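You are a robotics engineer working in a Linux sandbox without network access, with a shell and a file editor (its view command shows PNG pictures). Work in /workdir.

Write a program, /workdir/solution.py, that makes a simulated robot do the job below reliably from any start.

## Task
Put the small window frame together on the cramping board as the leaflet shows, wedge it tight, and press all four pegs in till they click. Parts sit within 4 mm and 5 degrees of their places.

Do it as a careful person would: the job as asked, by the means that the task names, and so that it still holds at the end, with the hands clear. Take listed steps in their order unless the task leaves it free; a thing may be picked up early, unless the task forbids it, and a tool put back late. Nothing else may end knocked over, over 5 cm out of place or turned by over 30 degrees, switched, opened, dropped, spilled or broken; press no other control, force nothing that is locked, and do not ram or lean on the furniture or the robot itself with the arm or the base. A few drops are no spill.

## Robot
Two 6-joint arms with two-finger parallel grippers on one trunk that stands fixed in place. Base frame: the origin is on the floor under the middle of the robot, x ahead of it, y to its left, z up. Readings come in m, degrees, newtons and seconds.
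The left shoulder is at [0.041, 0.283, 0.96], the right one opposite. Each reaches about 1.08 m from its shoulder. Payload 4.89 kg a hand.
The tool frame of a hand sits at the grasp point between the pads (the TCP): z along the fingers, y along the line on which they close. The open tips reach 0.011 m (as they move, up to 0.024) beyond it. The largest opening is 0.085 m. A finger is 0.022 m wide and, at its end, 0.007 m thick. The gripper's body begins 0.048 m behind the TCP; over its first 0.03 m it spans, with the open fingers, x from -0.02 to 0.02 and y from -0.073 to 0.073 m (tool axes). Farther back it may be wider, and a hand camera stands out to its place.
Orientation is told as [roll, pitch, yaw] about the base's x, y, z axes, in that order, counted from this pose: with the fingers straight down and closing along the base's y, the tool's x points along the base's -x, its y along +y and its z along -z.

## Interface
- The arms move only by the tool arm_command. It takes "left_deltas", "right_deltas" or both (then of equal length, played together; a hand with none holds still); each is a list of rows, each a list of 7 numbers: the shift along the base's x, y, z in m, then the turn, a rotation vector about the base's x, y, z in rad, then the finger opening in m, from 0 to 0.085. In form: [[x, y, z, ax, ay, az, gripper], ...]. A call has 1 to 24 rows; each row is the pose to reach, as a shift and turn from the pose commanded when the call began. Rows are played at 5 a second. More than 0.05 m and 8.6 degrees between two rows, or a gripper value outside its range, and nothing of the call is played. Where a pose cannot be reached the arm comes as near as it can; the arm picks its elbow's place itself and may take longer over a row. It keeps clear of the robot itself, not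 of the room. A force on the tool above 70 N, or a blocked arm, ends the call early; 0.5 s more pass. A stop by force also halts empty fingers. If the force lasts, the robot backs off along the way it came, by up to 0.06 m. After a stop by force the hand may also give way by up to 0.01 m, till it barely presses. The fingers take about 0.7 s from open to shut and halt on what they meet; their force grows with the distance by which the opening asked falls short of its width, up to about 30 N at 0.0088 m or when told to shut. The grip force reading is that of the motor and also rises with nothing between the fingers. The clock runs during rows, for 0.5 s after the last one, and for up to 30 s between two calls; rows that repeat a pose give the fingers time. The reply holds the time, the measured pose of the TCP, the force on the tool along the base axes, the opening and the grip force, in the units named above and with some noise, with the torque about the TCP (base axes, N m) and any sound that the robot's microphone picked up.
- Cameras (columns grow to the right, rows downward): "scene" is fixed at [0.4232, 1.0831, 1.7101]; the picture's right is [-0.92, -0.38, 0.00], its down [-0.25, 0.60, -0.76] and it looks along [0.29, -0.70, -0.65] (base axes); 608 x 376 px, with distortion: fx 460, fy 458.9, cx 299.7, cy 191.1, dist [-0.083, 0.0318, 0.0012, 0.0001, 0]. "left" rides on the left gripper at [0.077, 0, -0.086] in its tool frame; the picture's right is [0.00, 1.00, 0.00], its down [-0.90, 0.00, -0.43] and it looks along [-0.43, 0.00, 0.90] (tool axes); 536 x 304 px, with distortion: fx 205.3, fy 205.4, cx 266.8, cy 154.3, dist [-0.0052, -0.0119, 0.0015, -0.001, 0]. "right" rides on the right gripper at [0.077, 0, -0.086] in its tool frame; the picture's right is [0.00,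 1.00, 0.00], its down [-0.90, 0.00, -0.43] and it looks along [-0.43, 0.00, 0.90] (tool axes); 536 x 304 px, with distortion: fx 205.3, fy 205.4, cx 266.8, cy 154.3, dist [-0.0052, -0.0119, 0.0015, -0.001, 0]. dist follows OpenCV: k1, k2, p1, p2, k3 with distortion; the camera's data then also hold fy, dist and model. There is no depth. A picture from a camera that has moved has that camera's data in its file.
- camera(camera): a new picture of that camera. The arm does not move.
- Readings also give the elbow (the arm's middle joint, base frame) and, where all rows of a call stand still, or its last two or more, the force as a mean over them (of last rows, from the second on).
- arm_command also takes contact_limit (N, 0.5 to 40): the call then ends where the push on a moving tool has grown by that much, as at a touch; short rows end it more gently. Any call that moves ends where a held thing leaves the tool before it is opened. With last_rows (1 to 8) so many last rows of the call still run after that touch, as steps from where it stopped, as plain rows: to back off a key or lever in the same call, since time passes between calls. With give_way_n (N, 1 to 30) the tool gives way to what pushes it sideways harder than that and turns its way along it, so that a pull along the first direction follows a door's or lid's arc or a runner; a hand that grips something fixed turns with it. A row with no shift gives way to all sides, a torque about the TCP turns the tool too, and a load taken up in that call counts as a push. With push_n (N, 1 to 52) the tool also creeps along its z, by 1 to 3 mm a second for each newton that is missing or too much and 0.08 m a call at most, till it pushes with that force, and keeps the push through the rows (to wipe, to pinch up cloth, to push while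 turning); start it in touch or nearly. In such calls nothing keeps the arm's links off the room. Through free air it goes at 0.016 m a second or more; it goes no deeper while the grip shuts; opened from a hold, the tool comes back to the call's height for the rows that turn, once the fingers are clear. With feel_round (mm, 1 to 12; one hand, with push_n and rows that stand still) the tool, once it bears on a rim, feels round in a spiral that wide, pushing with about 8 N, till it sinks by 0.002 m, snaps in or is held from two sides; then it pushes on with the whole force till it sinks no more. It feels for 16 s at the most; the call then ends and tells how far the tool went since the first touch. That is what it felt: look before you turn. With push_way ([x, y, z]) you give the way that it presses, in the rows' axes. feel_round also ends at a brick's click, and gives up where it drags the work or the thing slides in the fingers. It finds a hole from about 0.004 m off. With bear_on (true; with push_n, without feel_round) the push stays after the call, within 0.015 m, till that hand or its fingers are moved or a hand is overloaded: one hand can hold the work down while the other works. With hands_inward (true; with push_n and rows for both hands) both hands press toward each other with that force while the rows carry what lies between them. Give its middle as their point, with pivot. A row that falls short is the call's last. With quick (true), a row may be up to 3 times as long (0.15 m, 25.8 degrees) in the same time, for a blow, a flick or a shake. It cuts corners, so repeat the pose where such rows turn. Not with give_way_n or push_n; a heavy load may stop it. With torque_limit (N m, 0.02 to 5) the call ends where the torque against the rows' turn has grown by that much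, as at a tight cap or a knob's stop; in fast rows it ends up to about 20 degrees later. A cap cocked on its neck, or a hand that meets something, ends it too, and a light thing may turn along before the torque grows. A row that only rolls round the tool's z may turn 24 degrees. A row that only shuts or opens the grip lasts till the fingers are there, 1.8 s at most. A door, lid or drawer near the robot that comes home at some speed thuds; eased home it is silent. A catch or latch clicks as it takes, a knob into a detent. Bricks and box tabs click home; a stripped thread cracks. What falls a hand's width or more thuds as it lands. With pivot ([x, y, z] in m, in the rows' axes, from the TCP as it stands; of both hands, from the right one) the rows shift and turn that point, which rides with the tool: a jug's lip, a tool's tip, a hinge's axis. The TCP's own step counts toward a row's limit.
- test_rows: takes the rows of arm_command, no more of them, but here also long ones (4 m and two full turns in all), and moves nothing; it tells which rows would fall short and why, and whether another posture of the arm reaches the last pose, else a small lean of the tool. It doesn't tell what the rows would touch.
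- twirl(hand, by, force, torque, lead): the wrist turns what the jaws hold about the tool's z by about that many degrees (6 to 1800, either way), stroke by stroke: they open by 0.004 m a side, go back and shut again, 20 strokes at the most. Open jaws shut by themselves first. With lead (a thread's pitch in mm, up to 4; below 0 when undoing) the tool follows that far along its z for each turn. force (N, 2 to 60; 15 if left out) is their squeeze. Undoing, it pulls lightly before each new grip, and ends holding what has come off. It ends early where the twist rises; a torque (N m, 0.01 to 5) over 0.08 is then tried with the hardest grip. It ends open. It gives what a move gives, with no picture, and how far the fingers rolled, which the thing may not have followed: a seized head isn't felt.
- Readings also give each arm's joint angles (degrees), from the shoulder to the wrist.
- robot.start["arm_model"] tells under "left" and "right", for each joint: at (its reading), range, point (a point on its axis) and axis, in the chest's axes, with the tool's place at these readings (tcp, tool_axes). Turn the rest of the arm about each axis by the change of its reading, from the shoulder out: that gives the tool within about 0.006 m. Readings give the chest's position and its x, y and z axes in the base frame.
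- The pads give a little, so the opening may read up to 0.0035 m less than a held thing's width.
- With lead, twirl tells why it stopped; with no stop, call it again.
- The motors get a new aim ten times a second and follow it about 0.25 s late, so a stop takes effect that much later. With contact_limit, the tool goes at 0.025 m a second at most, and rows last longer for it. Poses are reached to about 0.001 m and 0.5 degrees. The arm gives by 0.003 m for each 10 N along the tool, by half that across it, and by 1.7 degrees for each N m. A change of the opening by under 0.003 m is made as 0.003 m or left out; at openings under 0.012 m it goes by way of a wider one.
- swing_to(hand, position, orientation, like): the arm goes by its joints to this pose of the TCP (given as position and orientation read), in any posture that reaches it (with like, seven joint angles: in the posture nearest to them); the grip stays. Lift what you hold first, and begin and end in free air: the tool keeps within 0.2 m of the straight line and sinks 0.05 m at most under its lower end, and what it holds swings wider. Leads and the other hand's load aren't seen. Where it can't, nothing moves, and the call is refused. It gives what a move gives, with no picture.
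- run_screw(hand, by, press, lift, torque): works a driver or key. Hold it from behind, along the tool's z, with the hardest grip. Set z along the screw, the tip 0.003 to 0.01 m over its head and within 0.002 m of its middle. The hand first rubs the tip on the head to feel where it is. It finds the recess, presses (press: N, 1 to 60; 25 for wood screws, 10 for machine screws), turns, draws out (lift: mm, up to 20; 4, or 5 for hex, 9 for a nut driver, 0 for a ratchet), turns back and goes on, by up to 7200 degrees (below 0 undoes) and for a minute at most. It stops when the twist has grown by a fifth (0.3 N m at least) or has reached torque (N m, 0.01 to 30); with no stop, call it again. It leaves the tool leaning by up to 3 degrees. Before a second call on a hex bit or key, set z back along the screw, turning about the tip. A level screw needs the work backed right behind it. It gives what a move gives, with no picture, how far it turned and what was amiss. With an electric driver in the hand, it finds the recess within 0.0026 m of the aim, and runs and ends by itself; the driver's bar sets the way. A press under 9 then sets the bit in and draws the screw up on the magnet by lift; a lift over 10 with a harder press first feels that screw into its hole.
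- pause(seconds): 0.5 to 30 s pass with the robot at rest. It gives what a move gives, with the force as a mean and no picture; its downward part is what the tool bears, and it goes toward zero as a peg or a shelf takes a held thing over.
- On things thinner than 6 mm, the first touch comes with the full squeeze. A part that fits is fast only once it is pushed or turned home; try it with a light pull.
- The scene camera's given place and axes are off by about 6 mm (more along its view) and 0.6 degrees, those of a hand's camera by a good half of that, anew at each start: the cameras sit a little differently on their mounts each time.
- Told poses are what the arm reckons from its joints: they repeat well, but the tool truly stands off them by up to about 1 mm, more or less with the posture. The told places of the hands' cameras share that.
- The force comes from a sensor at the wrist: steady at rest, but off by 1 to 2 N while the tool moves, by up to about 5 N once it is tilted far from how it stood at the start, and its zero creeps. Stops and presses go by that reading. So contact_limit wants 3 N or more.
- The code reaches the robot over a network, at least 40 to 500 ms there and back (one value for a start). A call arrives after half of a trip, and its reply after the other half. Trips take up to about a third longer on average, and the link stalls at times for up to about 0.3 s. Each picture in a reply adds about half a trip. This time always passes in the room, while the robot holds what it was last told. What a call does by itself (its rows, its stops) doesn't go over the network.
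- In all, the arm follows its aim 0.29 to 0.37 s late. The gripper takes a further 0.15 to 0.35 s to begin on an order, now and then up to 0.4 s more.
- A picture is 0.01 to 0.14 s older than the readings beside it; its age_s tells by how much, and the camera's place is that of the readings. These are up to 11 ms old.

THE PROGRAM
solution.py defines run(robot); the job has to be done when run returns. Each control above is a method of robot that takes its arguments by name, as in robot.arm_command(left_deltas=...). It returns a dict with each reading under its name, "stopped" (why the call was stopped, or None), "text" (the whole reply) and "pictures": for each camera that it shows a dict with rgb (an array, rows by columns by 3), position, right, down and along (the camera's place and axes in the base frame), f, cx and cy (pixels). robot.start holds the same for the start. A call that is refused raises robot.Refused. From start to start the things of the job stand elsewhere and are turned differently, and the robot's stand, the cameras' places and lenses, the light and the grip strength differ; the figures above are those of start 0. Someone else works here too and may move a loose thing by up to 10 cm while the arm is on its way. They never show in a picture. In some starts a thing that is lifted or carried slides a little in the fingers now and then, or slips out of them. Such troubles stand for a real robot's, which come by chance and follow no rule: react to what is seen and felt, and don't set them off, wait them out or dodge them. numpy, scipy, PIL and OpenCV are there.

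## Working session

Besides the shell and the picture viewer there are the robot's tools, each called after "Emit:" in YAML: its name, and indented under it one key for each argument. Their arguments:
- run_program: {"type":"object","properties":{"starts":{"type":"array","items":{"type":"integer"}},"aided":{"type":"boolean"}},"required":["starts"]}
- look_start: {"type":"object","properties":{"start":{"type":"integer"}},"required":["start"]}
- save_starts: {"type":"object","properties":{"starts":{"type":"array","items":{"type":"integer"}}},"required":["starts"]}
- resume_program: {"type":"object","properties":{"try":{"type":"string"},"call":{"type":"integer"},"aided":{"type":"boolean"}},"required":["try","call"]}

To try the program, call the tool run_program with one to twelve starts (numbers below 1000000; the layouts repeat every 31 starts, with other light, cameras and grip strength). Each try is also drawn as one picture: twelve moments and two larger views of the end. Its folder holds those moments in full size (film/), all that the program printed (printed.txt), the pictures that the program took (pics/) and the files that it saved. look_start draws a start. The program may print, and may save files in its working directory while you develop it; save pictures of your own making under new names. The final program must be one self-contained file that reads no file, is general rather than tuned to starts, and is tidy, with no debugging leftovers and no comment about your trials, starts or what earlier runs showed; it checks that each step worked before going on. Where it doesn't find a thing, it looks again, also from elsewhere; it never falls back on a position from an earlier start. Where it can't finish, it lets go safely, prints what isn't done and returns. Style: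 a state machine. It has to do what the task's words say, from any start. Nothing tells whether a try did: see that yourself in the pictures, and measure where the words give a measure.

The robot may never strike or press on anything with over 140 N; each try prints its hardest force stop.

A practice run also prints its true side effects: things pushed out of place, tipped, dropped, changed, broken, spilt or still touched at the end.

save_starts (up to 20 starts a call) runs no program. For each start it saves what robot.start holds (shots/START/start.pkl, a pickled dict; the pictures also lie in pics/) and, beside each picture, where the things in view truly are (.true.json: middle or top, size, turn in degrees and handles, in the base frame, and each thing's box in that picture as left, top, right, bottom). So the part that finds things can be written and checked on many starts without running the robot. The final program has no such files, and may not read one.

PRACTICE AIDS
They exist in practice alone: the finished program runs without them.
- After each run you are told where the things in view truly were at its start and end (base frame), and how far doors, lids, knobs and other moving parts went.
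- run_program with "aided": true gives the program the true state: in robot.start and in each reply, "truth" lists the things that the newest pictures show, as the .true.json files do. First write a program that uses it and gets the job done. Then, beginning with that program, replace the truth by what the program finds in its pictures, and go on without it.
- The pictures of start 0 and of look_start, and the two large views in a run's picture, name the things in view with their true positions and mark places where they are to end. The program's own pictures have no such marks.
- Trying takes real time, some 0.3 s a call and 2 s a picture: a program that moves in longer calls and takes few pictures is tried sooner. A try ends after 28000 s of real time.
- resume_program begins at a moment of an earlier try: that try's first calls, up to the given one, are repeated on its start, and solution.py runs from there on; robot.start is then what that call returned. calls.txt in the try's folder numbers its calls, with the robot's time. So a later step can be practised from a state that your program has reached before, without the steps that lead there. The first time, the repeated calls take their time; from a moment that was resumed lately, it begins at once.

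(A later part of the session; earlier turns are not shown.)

View /workdir/runs/004_start0/film.png

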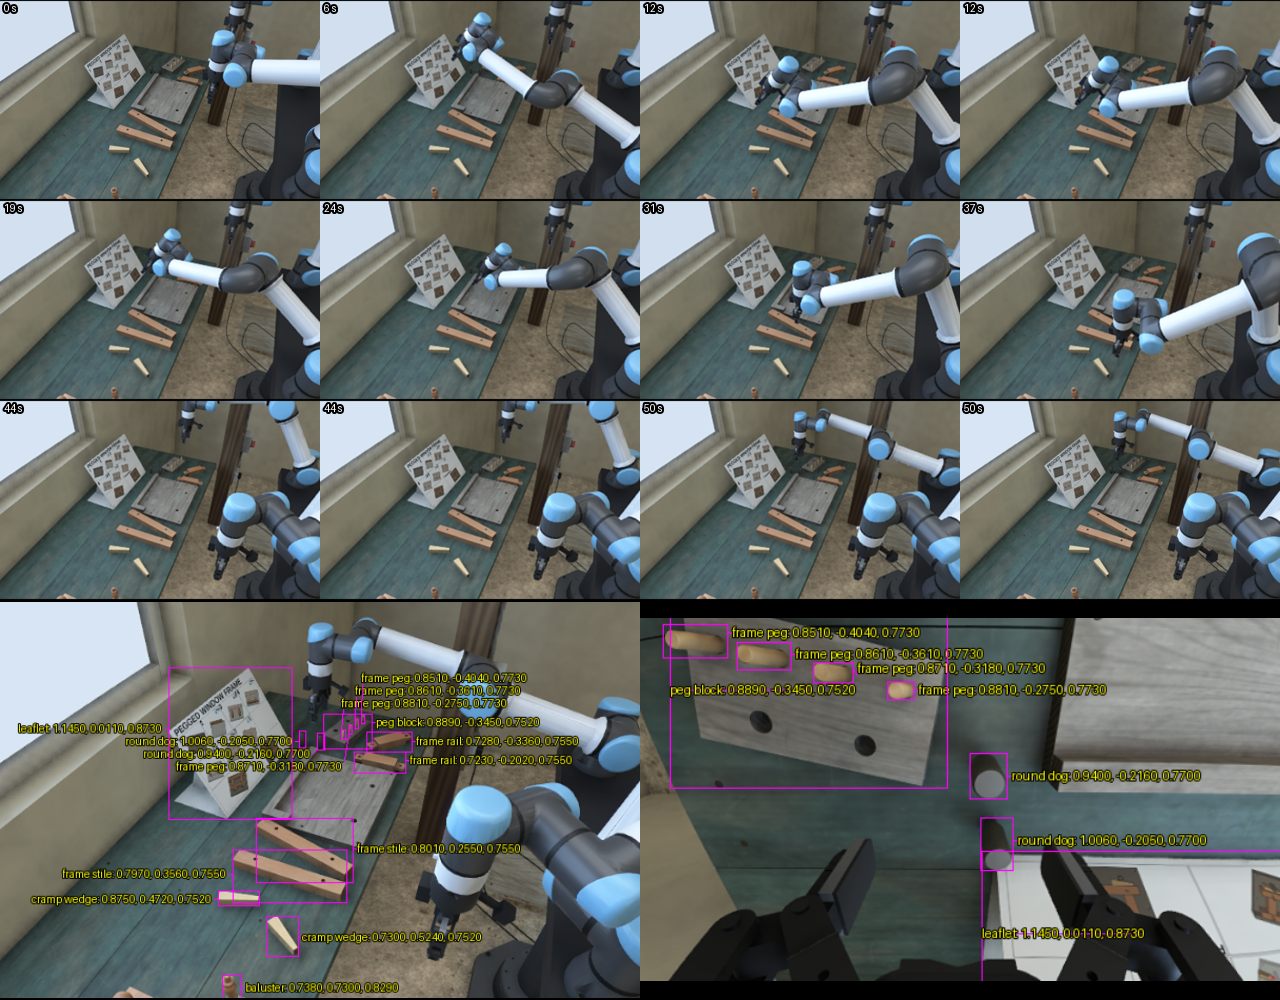

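```bash
cd /workdir; cat > dev/mont.py <<'E'
import sys,cv2,numpy as np
# mont.py out cols scale rot files...
out,cols,sc,rot=sys.argv[1],int(sys.argv[2]),float(sys.argv[3]),int(sys.argv[4])
ims=[]
for f in sys.argv[5:]:
    im=cv2.imread(f)
    if rot: im=im[::-1,::-1].copy()
    im=cv2.resize(im,None,fx=sc,fy=sc,interpolation=cv2.INTER_CUBIC if sc>1 else cv2.INTER_AREA)
    cv2.putText(im,'/'.join(f.split('/')[-3:]).replace('pics/',''),(3,14),0,0.45,(0,255,255),1); ims.append(im)
h=max(i.shape[0] for i in ims); w=max(i.shape[1] for i in ims)
ims=[cv2.copyMakeBorder(i,0,h-i.shape[0],0,w-i.shape[1],0) for i in ims]
while len(ims)%cols: ims.append(np.zeros_like(ims[0]))
cv2.imwrite(out,np.vstack([np.hstack(ims[i:i+cols]) for i in range(0,len(ims),cols)]))
E
P=runs/004_start0/pics; python3 dev/mont.py v/a.png 2 1.7 1 $P/003_left.png $P/015_left.png $P/017_left.png $P/019_left.png $P/022_left.png $P/027_left.png
```

```text
(no output)
```

View /workdir/v/a.png

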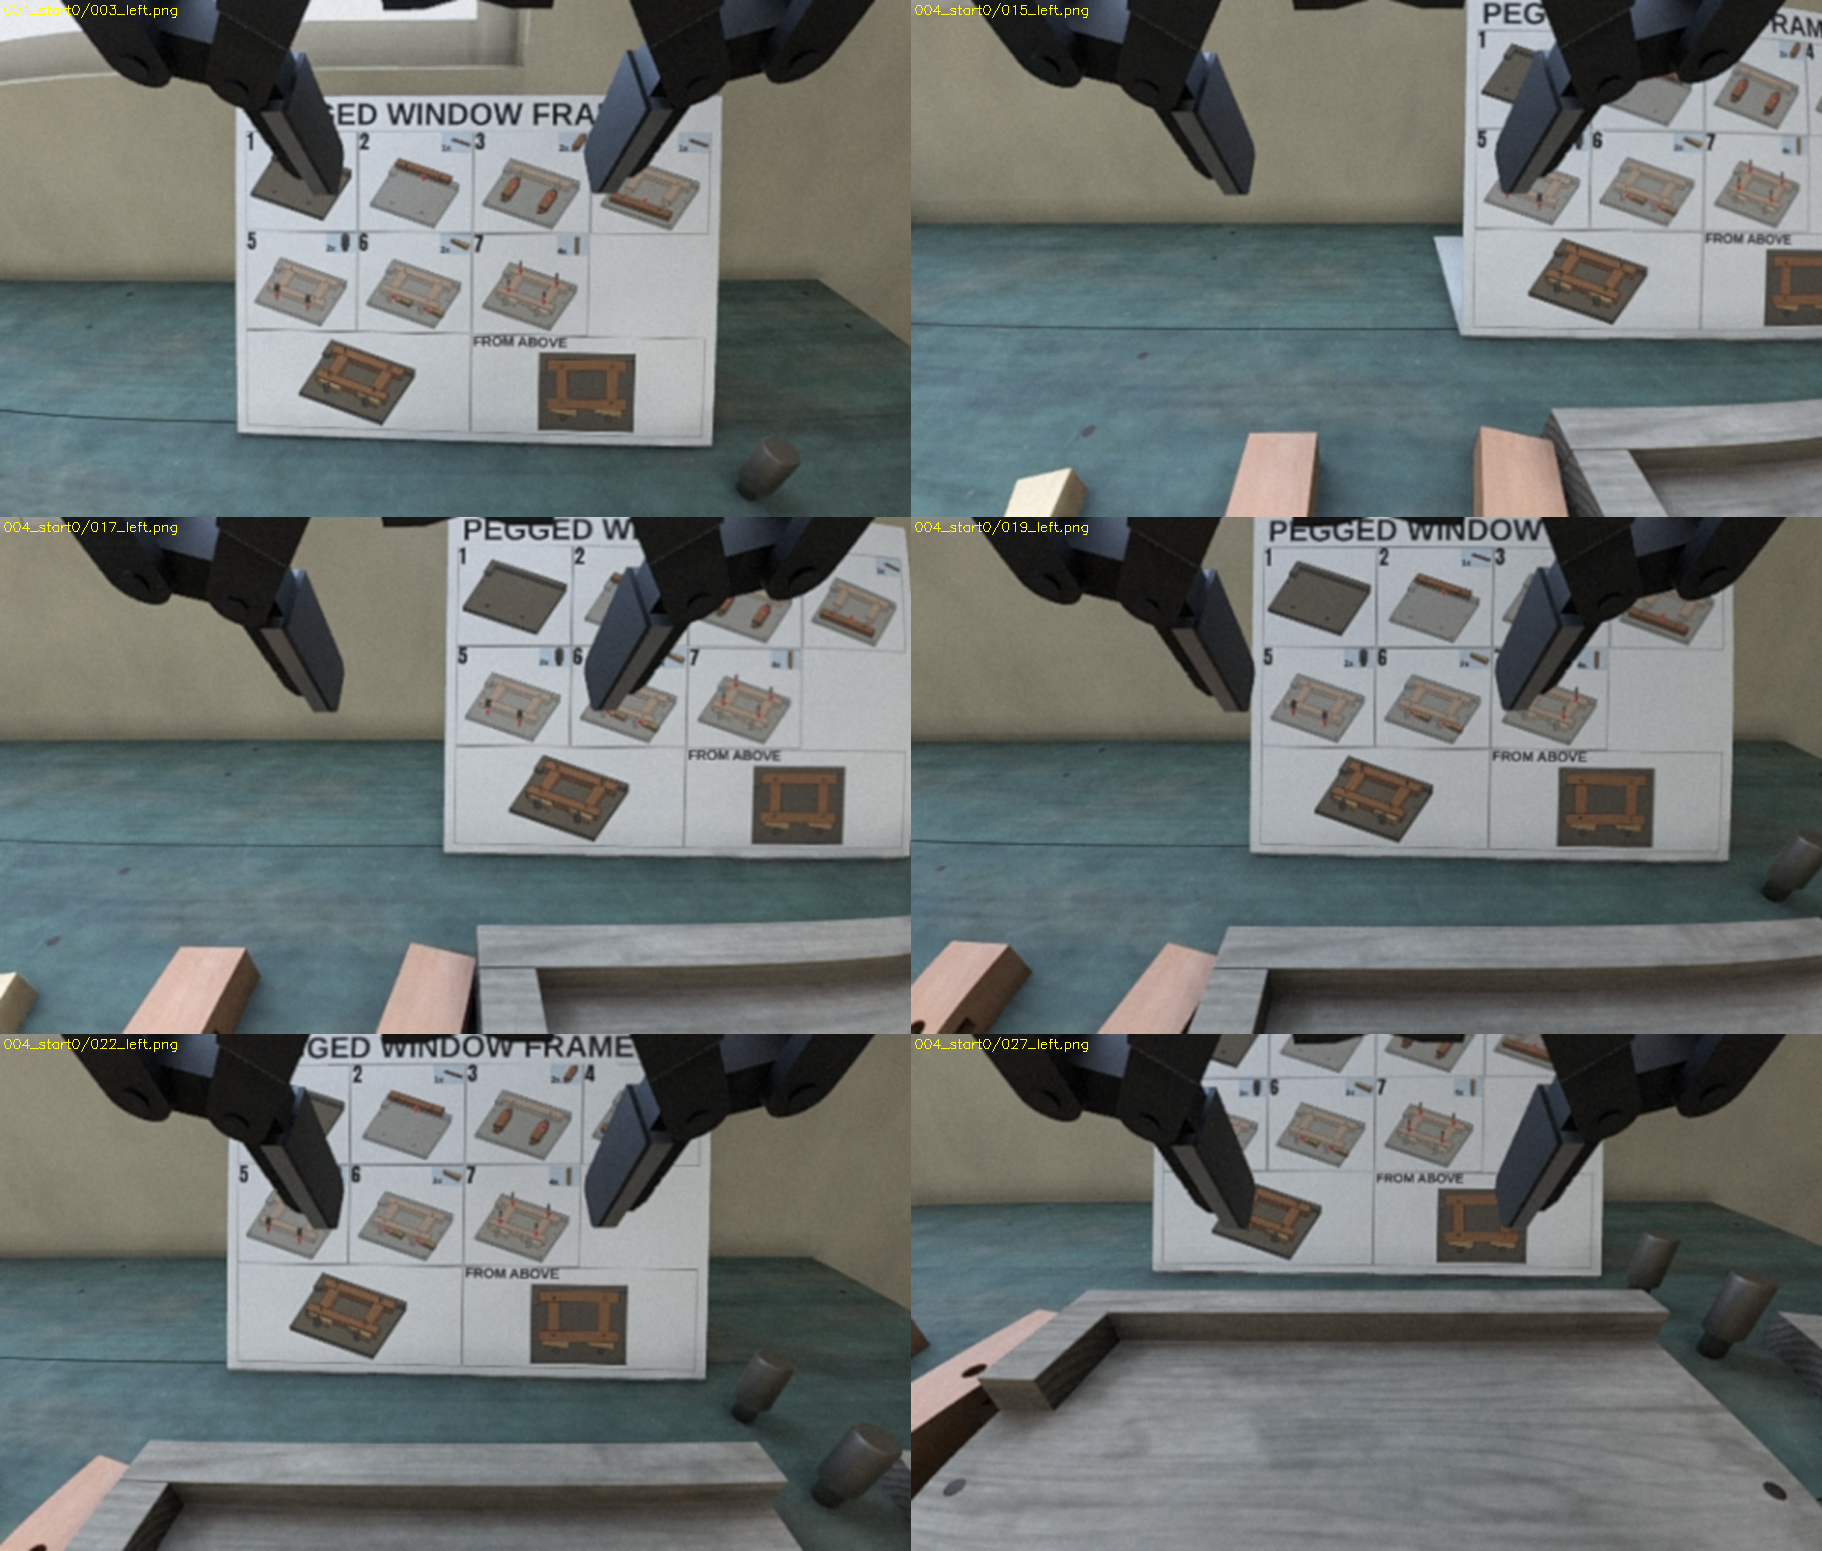

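```bash
cd /workdir; cat > dev/lib0.py <<'E'
import numpy as np, pickle
from scipy.spatial.transform import Rotation as Rot
R0=np.diag([-1.,1,-1])
def ori(r=0,p=0,y=0): return Rot.from_euler('xyz',[r,p,y],degrees=True).as_matrix()@R0
def stretch(h,p,R):
    s=1 if h=='left' else -1
    z=R[:,2]; W=np.array(p)-0.242*z-[0.06,0.42*s,0.96]
    r=np.hypot(W[0],W[1]); a=np.arctan2(W[1],W[0])+s*np.arcsin(0.0/r-0.0)*0
    a=np.arctan2(W[1],W[0])+s*np.arcsin(0.1333/r)
    n=np.array([-np.sin(a),np.cos(a),0]); u=np.array([np.cos(a),np.sin(a),0])
    k=np.cross(z,n); k/=np.linalg.norm(k)
    P=W-0.1*k
    return np.hypot(P@u,P[2])
class Arm:
    def __init__(s,robot,h):
        s.r=robot; s.h=h; s.sync(robot.start); s.g=min(0.085,robot.start[h+'_width'])
    def sync(s,rep):
        s.p=np.array(rep[s.h+'_position']); s.R=ori(*rep[s.h+'_orientation'])
    def go(s,p=None,R=None,g=None,step=0.045,hold=1,**kw):
        p=s.p if p is None else np.array(p,float); R=s.R if R is None else R; g=s.g if g is None else g
        d=p-s.p; w=Rot.from_matrix(R@s.R.T).as_rotvec()
        n=int(max(1,np.ceil(np.linalg.norm(d)/step),np.ceil(np.degrees(np.linalg.norm(w))/8)))
        fr=[(i+1)/n for i in range(n)]+[1]*hold; f0=0
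        while fr:
            ch,fr=fr[:24],fr[24:]
            rep=s.r.arm_command(**{s.h+'_deltas':[[*(d*(f-f0)),*(w*(f-f0)),g] for f in ch]},**kw); f0=ch[-1]
            if rep['stopped'] or 'out of reach' in rep['text']:
                print('STOP',rep['stopped'],rep['text'].split('\n')[-5:]); s.sync(rep); s.g=g; return rep
        s.p,s.R,s.g=p,R,g
        return rep
E
cat dev/lib0.py > solution.py; cat >> solution.py <<'E'
def run(robot):
    L=Arm(robot,'left'); Rr=Arm(robot,'right')
    R=ori(0,-52,0); off=R@np.array([0.077,0,-0.086]); zt=R[:,2]
    n=np.array([-.85,0,.52])
    def look(A,t,y,d):
        c=np.array([1.063,y,0.74])+t*np.array([.52,0,.85])
        p=c+n*d; print(A.h,p,stretch(A.h,p,R))
        rep=A.go(p,R); r=robot.camera(camera=A.h)
    L.go([0.75,0.22,1.05],R)
    for t,y in ((0.27,0.15),(0.27,0.05),(0.18,0.05),(0.18,0.15),(0.11,0.12)): look(L,t,y,0.04)
    L.go([0.85,0.2,1.0])
    L.go([0.75,0.2,1.0],ori())
    for p,R_ in (([0.8,0.05,0.95],ori()),([0.9,0.14,0.85],ori(0,-10)),([0.72,0.09,0.83],ori()),([0.72,0.3,0.84],ori()),([0.85,0.3,0.84],ori()),([0.85,0.47,0.83],ori()),([0.75,0.52,0.83],ori()),
        ([0.8,0.42,0.88],ori(-15,0,-90)),([0.72,0.40,0.84],ori(-20,0,-90)),([0.72,0.2,0.9],ori(0,0,0)),([0.72,0.21,0.84],ori(20,0,90)),([0.72,0.21,0.94],ori(0,0,0))):
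        print(p,stretch('left',p,R_)); rep=L.go(p,R_); robot.camera(camera='left')
    L.go([0.6,0.45,1.0])
    Rr.go([0.75,-0.22,1.05],R)
    for t,y in ((0.27,-0.14),(0.27,-0.05),(0.18,-0.05),(0.11,-0.1)): look(Rr,t,y,0.04)
    Rr.go([0.85,-0.2,1.0])
    for p,R_ in (([0.8,-0.3,1.0],ori()),([0.75,-0.2,0.82],ori()),([0.7,-0.26,0.82],ori(0,-15,0)),([0.64,-0.2,0.80],ori(0,-30,0)),([0.7,-0.3,0.9],ori()),([0.86,-0.33,0.85],ori()),([0.84,-0.33,0.84],ori(0,-30)),([0.92,-0.22,0.84],ori(0,-35))):
        rep=Rr.go(p,R_); robot.camera(camera='right')
E
```

```text
(no output)
```

Emit:
run_program:
  starts: [0]
  aided: true

```text
start 0: the program ran to its end; ended at 77 s after 64 calls; force stops 0; side effects: none; picture: runs/005_start0/film.png
truly, at the start (base frame, m): frame stile middle [0.801, 0.255, 0.755], turned 166.0 degrees; frame rail middle [0.723, -0.202, 0.755], turned -178.0 degrees; cramp wedge middle [0.73, 0.524, 0.752], turned -32.0 degrees; frame stile middle [0.797, 0.356, 0.755], turned -179.0 degrees; frame rail middle [0.728, -0.336, 0.755], turned 47.0 degrees; cramp wedge middle [0.875, 0.472, 0.752], turned 18.0 degrees; round dog middle [1.006, -0.205, 0.77], turned 105.0 degrees; round dog middle [0.94, -0.216, 0.77], turned -174.0 degrees; frame peg middle [0.881, -0.275, 0.773], turned -13.0 degrees; frame peg middle [0.871, -0.318, 0.773], turned -13.0 degrees; frame peg middle [0.861, -0.361, 0.773], turned -13.0 degrees; frame peg middle [0.851, -0.404, 0.773], turned -13.0 degrees
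truly, at the end (base frame, m): frame stile middle [0.801, 0.255, 0.755], turned 166.0 degrees; frame rail middle [0.784, -0.194, 0.755], turned -178.0 degrees; cramp wedge middle [0.73, 0.524, 0.752], turned -32.0 degrees; frame stile middle [0.797, 0.356, 0.755], turned -179.0 degrees; frame rail middle [0.728, -0.336, 0.755], turned 47.0 degrees; cramp wedge middle [0.875, 0.472, 0.752], turned 18.0 degrees; round dog middle [1.006, -0.205, 0.77], turned 105.0 degrees; round dog middle [0.94, -0.216, 0.77], turned -174.0 degrees; frame peg middle [0.881, -0.275, 0.773], turned -13.0 degrees; frame peg middle [0.871, -0.318, 0.773], turned -13.0 degrees; frame peg middle [0.861, -0.361, 0.773], turned -13.0 degrees; peg block middle [0.889, -0.345, 0.752], turned -103.0 degrees; leaflet middle [1.145, 0.011, 0.873], turned -92.0 degrees; baluster middle [0.738, 0.73, 0.829], turned -90.0 degrees; drilled block middle [0.738, 0.73, 0.752], turned -90.0 degrees
7.5, 97.0, 90.0, 8.9]', 'right_elbow: [0.055, -0.4139, 1.3849]', "left joints allow a turn about the tool's z of: [180.0, -170.0]", 'chest position: [0.0002, -0.0001, 0.9599]', 'chest axes: [[1.0, 0.0, -0.0001], [0.0, 1.0, 0.0], [0.0001, 0.0, 1.0]]']
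left [1.0862 0.12   0.8543] 0.8161229564656468
[0.8, 0.05, 0.95] 0.7531586163226057
[0.9, 0.14, 0.85] 0.7449268187838842
[0.72, 0.09, 0.83] 0.6357063970760745
[0.72, 0.3, 0.84] 0.5706369586992346
[0.85, 0.3, 0.84] 0.6986001208227088
[0.85, 0.47, 0.83] 0.6894344416076358
[0.75, 0.52, 0.83] 0.5949837536429965
[0.8, 0.42, 0.88] 0.7175678256792956
[0.72, 0.4, 0.84] 0.6523612492153125
[0.72, 0.2, 0.9] 0.610567665077916
[0.72, 0.21, 0.84] 0.68111084427461
[0.72, 0.21, 0.94] 0.6207125598062181
right [ 1.1694 -0.14    0.9903] 0.8947934615361081
STOP None ['right_elbow: [0.4738, -0.3501, 1.028]', 'right hand out of reach, approached as far as the arm can: row 9 (row 9: joint 3 at its end (1 is at the shoulder); short by 0.037 m and 0.0 degrees)', "right joints allow a turn about the tool's z of: [170.0, -180.0]", 'chest position: [-0.0, -0.0, 0.9599]', 'chest axes: [[1.0, 0.0, 0.0001], [0.0, 1.0, -0.0001], [-0.0001, 0.0001, 1.0]]']
right [ 1.1694 -0.05    0.9903] 0.9242311105643514
STOP None ['right_elbow: [0.4741, -0.3489, 1.0221]', 'right hand out of reach, approached as far as the arm can: row 1 (row 1: joint 3 at its end (1 is at the shoulder); short by 0.043 m and 0.0 degrees)', "right joints allow a turn about the tool's z of: [170.0, -180.0]", 'chest position: [0.0001, -0.0001, 0.9599]', 'chest axes: [[1.0, 0.0, 0.0], [0.0, 1.0, 0.0], [0.0, 0.0, 1.0]]']
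right [ 1.1226 -0.05    0.9138] 0.8752198791982532
STOP None ['right_elbow: [0.4739, -0.347, 1.02]', 'right hand out of reach, approached as far as the arm can: row 1 (row 1: joint 3 at its end (1 is at the shoulder); short by 0.031 m and 0.0 degrees)', "right joints allow a turn about the tool's z of: [170.0, -180.0]", 'chest position: [0.0001, -0.0001, 0.9599]', 'chest axes: [[1.0, 0.0, 0.0], [0.0, 1.0, 0.0], [0.0, 0.0, 1.0]]']
right [ 1.0862 -0.1     0.8543] 0.822970597539058
STOP None ['right_elbow: [0.475, -0.327, 0.9611]', 'right hand out of reach, approached as far as the arm can: row 4 (row 4: joint 3 at its end (1 is at the shoulder); short by 0.029 m and 0.0 degrees)', "right joints allow a turn about the tool's z of: [160.0, -180.0]", 'chest position: [0.0001, -0.0001, 0.9599]', 'chest axes: [[1.0, 0.0001, 0.0], [-0.0001, 1.0, 0.0], [0.0, 0.0, 1.0]]']
```

```bash
cd /workdir; P=runs/005_start0/pics; ls $P/*.png | tr '\n' ' '; F=($(ls $P/*.png | tail -n +4)); python3 dev/mont.py v/a.png 2 1.8 1 ${F[@]:0:5} ${F[17]} ${F[19]} ${F[20]}; python3 dev/mont.py v/b.png 3 1.2 1 ${F[@]:5:12};  python3 dev/mont.py v/c.png 3 1.2 1 ${F[@]:21}
```

```text
runs/005_start0/pics/000_left.png runs/005_start0/pics/000_right.png runs/005_start0/pics/000_scene.png runs/005_start0/pics/004_left.png runs/005_start0/pics/006_left.png runs/005_start0/pics/008_left.png runs/005_start0/pics/010_left.png runs/005_start0/pics/013_left.png runs/005_start0/pics/018_left.png runs/005_start0/pics/020_left.png runs/005_start0/pics/023_left.png runs/005_start0/pics/025_left.png runs/005_start0/pics/027_left.png runs/005_start0/pics/030_left.png runs/005_start0/pics/032_left.png runs/005_start0/pics/035_left.png runs/005_start0/pics/037_left.png runs/005_start0/pics/040_left.png runs/005_start0/pics/042_left.png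 runs/005_start0/pics/045_left.png runs/005_start0/pics/050_right.png runs/005_start0/pics/052_right.png runs/005_start0/pics/054_right.png runs/005_start0/pics/056_right.png runs/005_start0/pics/060_right.png runs/005_start0/pics/062_right.png runs/005_start0/pics/065_right.png runs/005_start0/pics/067_right.png runs/005_start0/pics/069_right.png runs/005_start0/pics/072_right.png runs/005_start0/pics/074_right.png runs/005_start0/pics/076_right.png 
```

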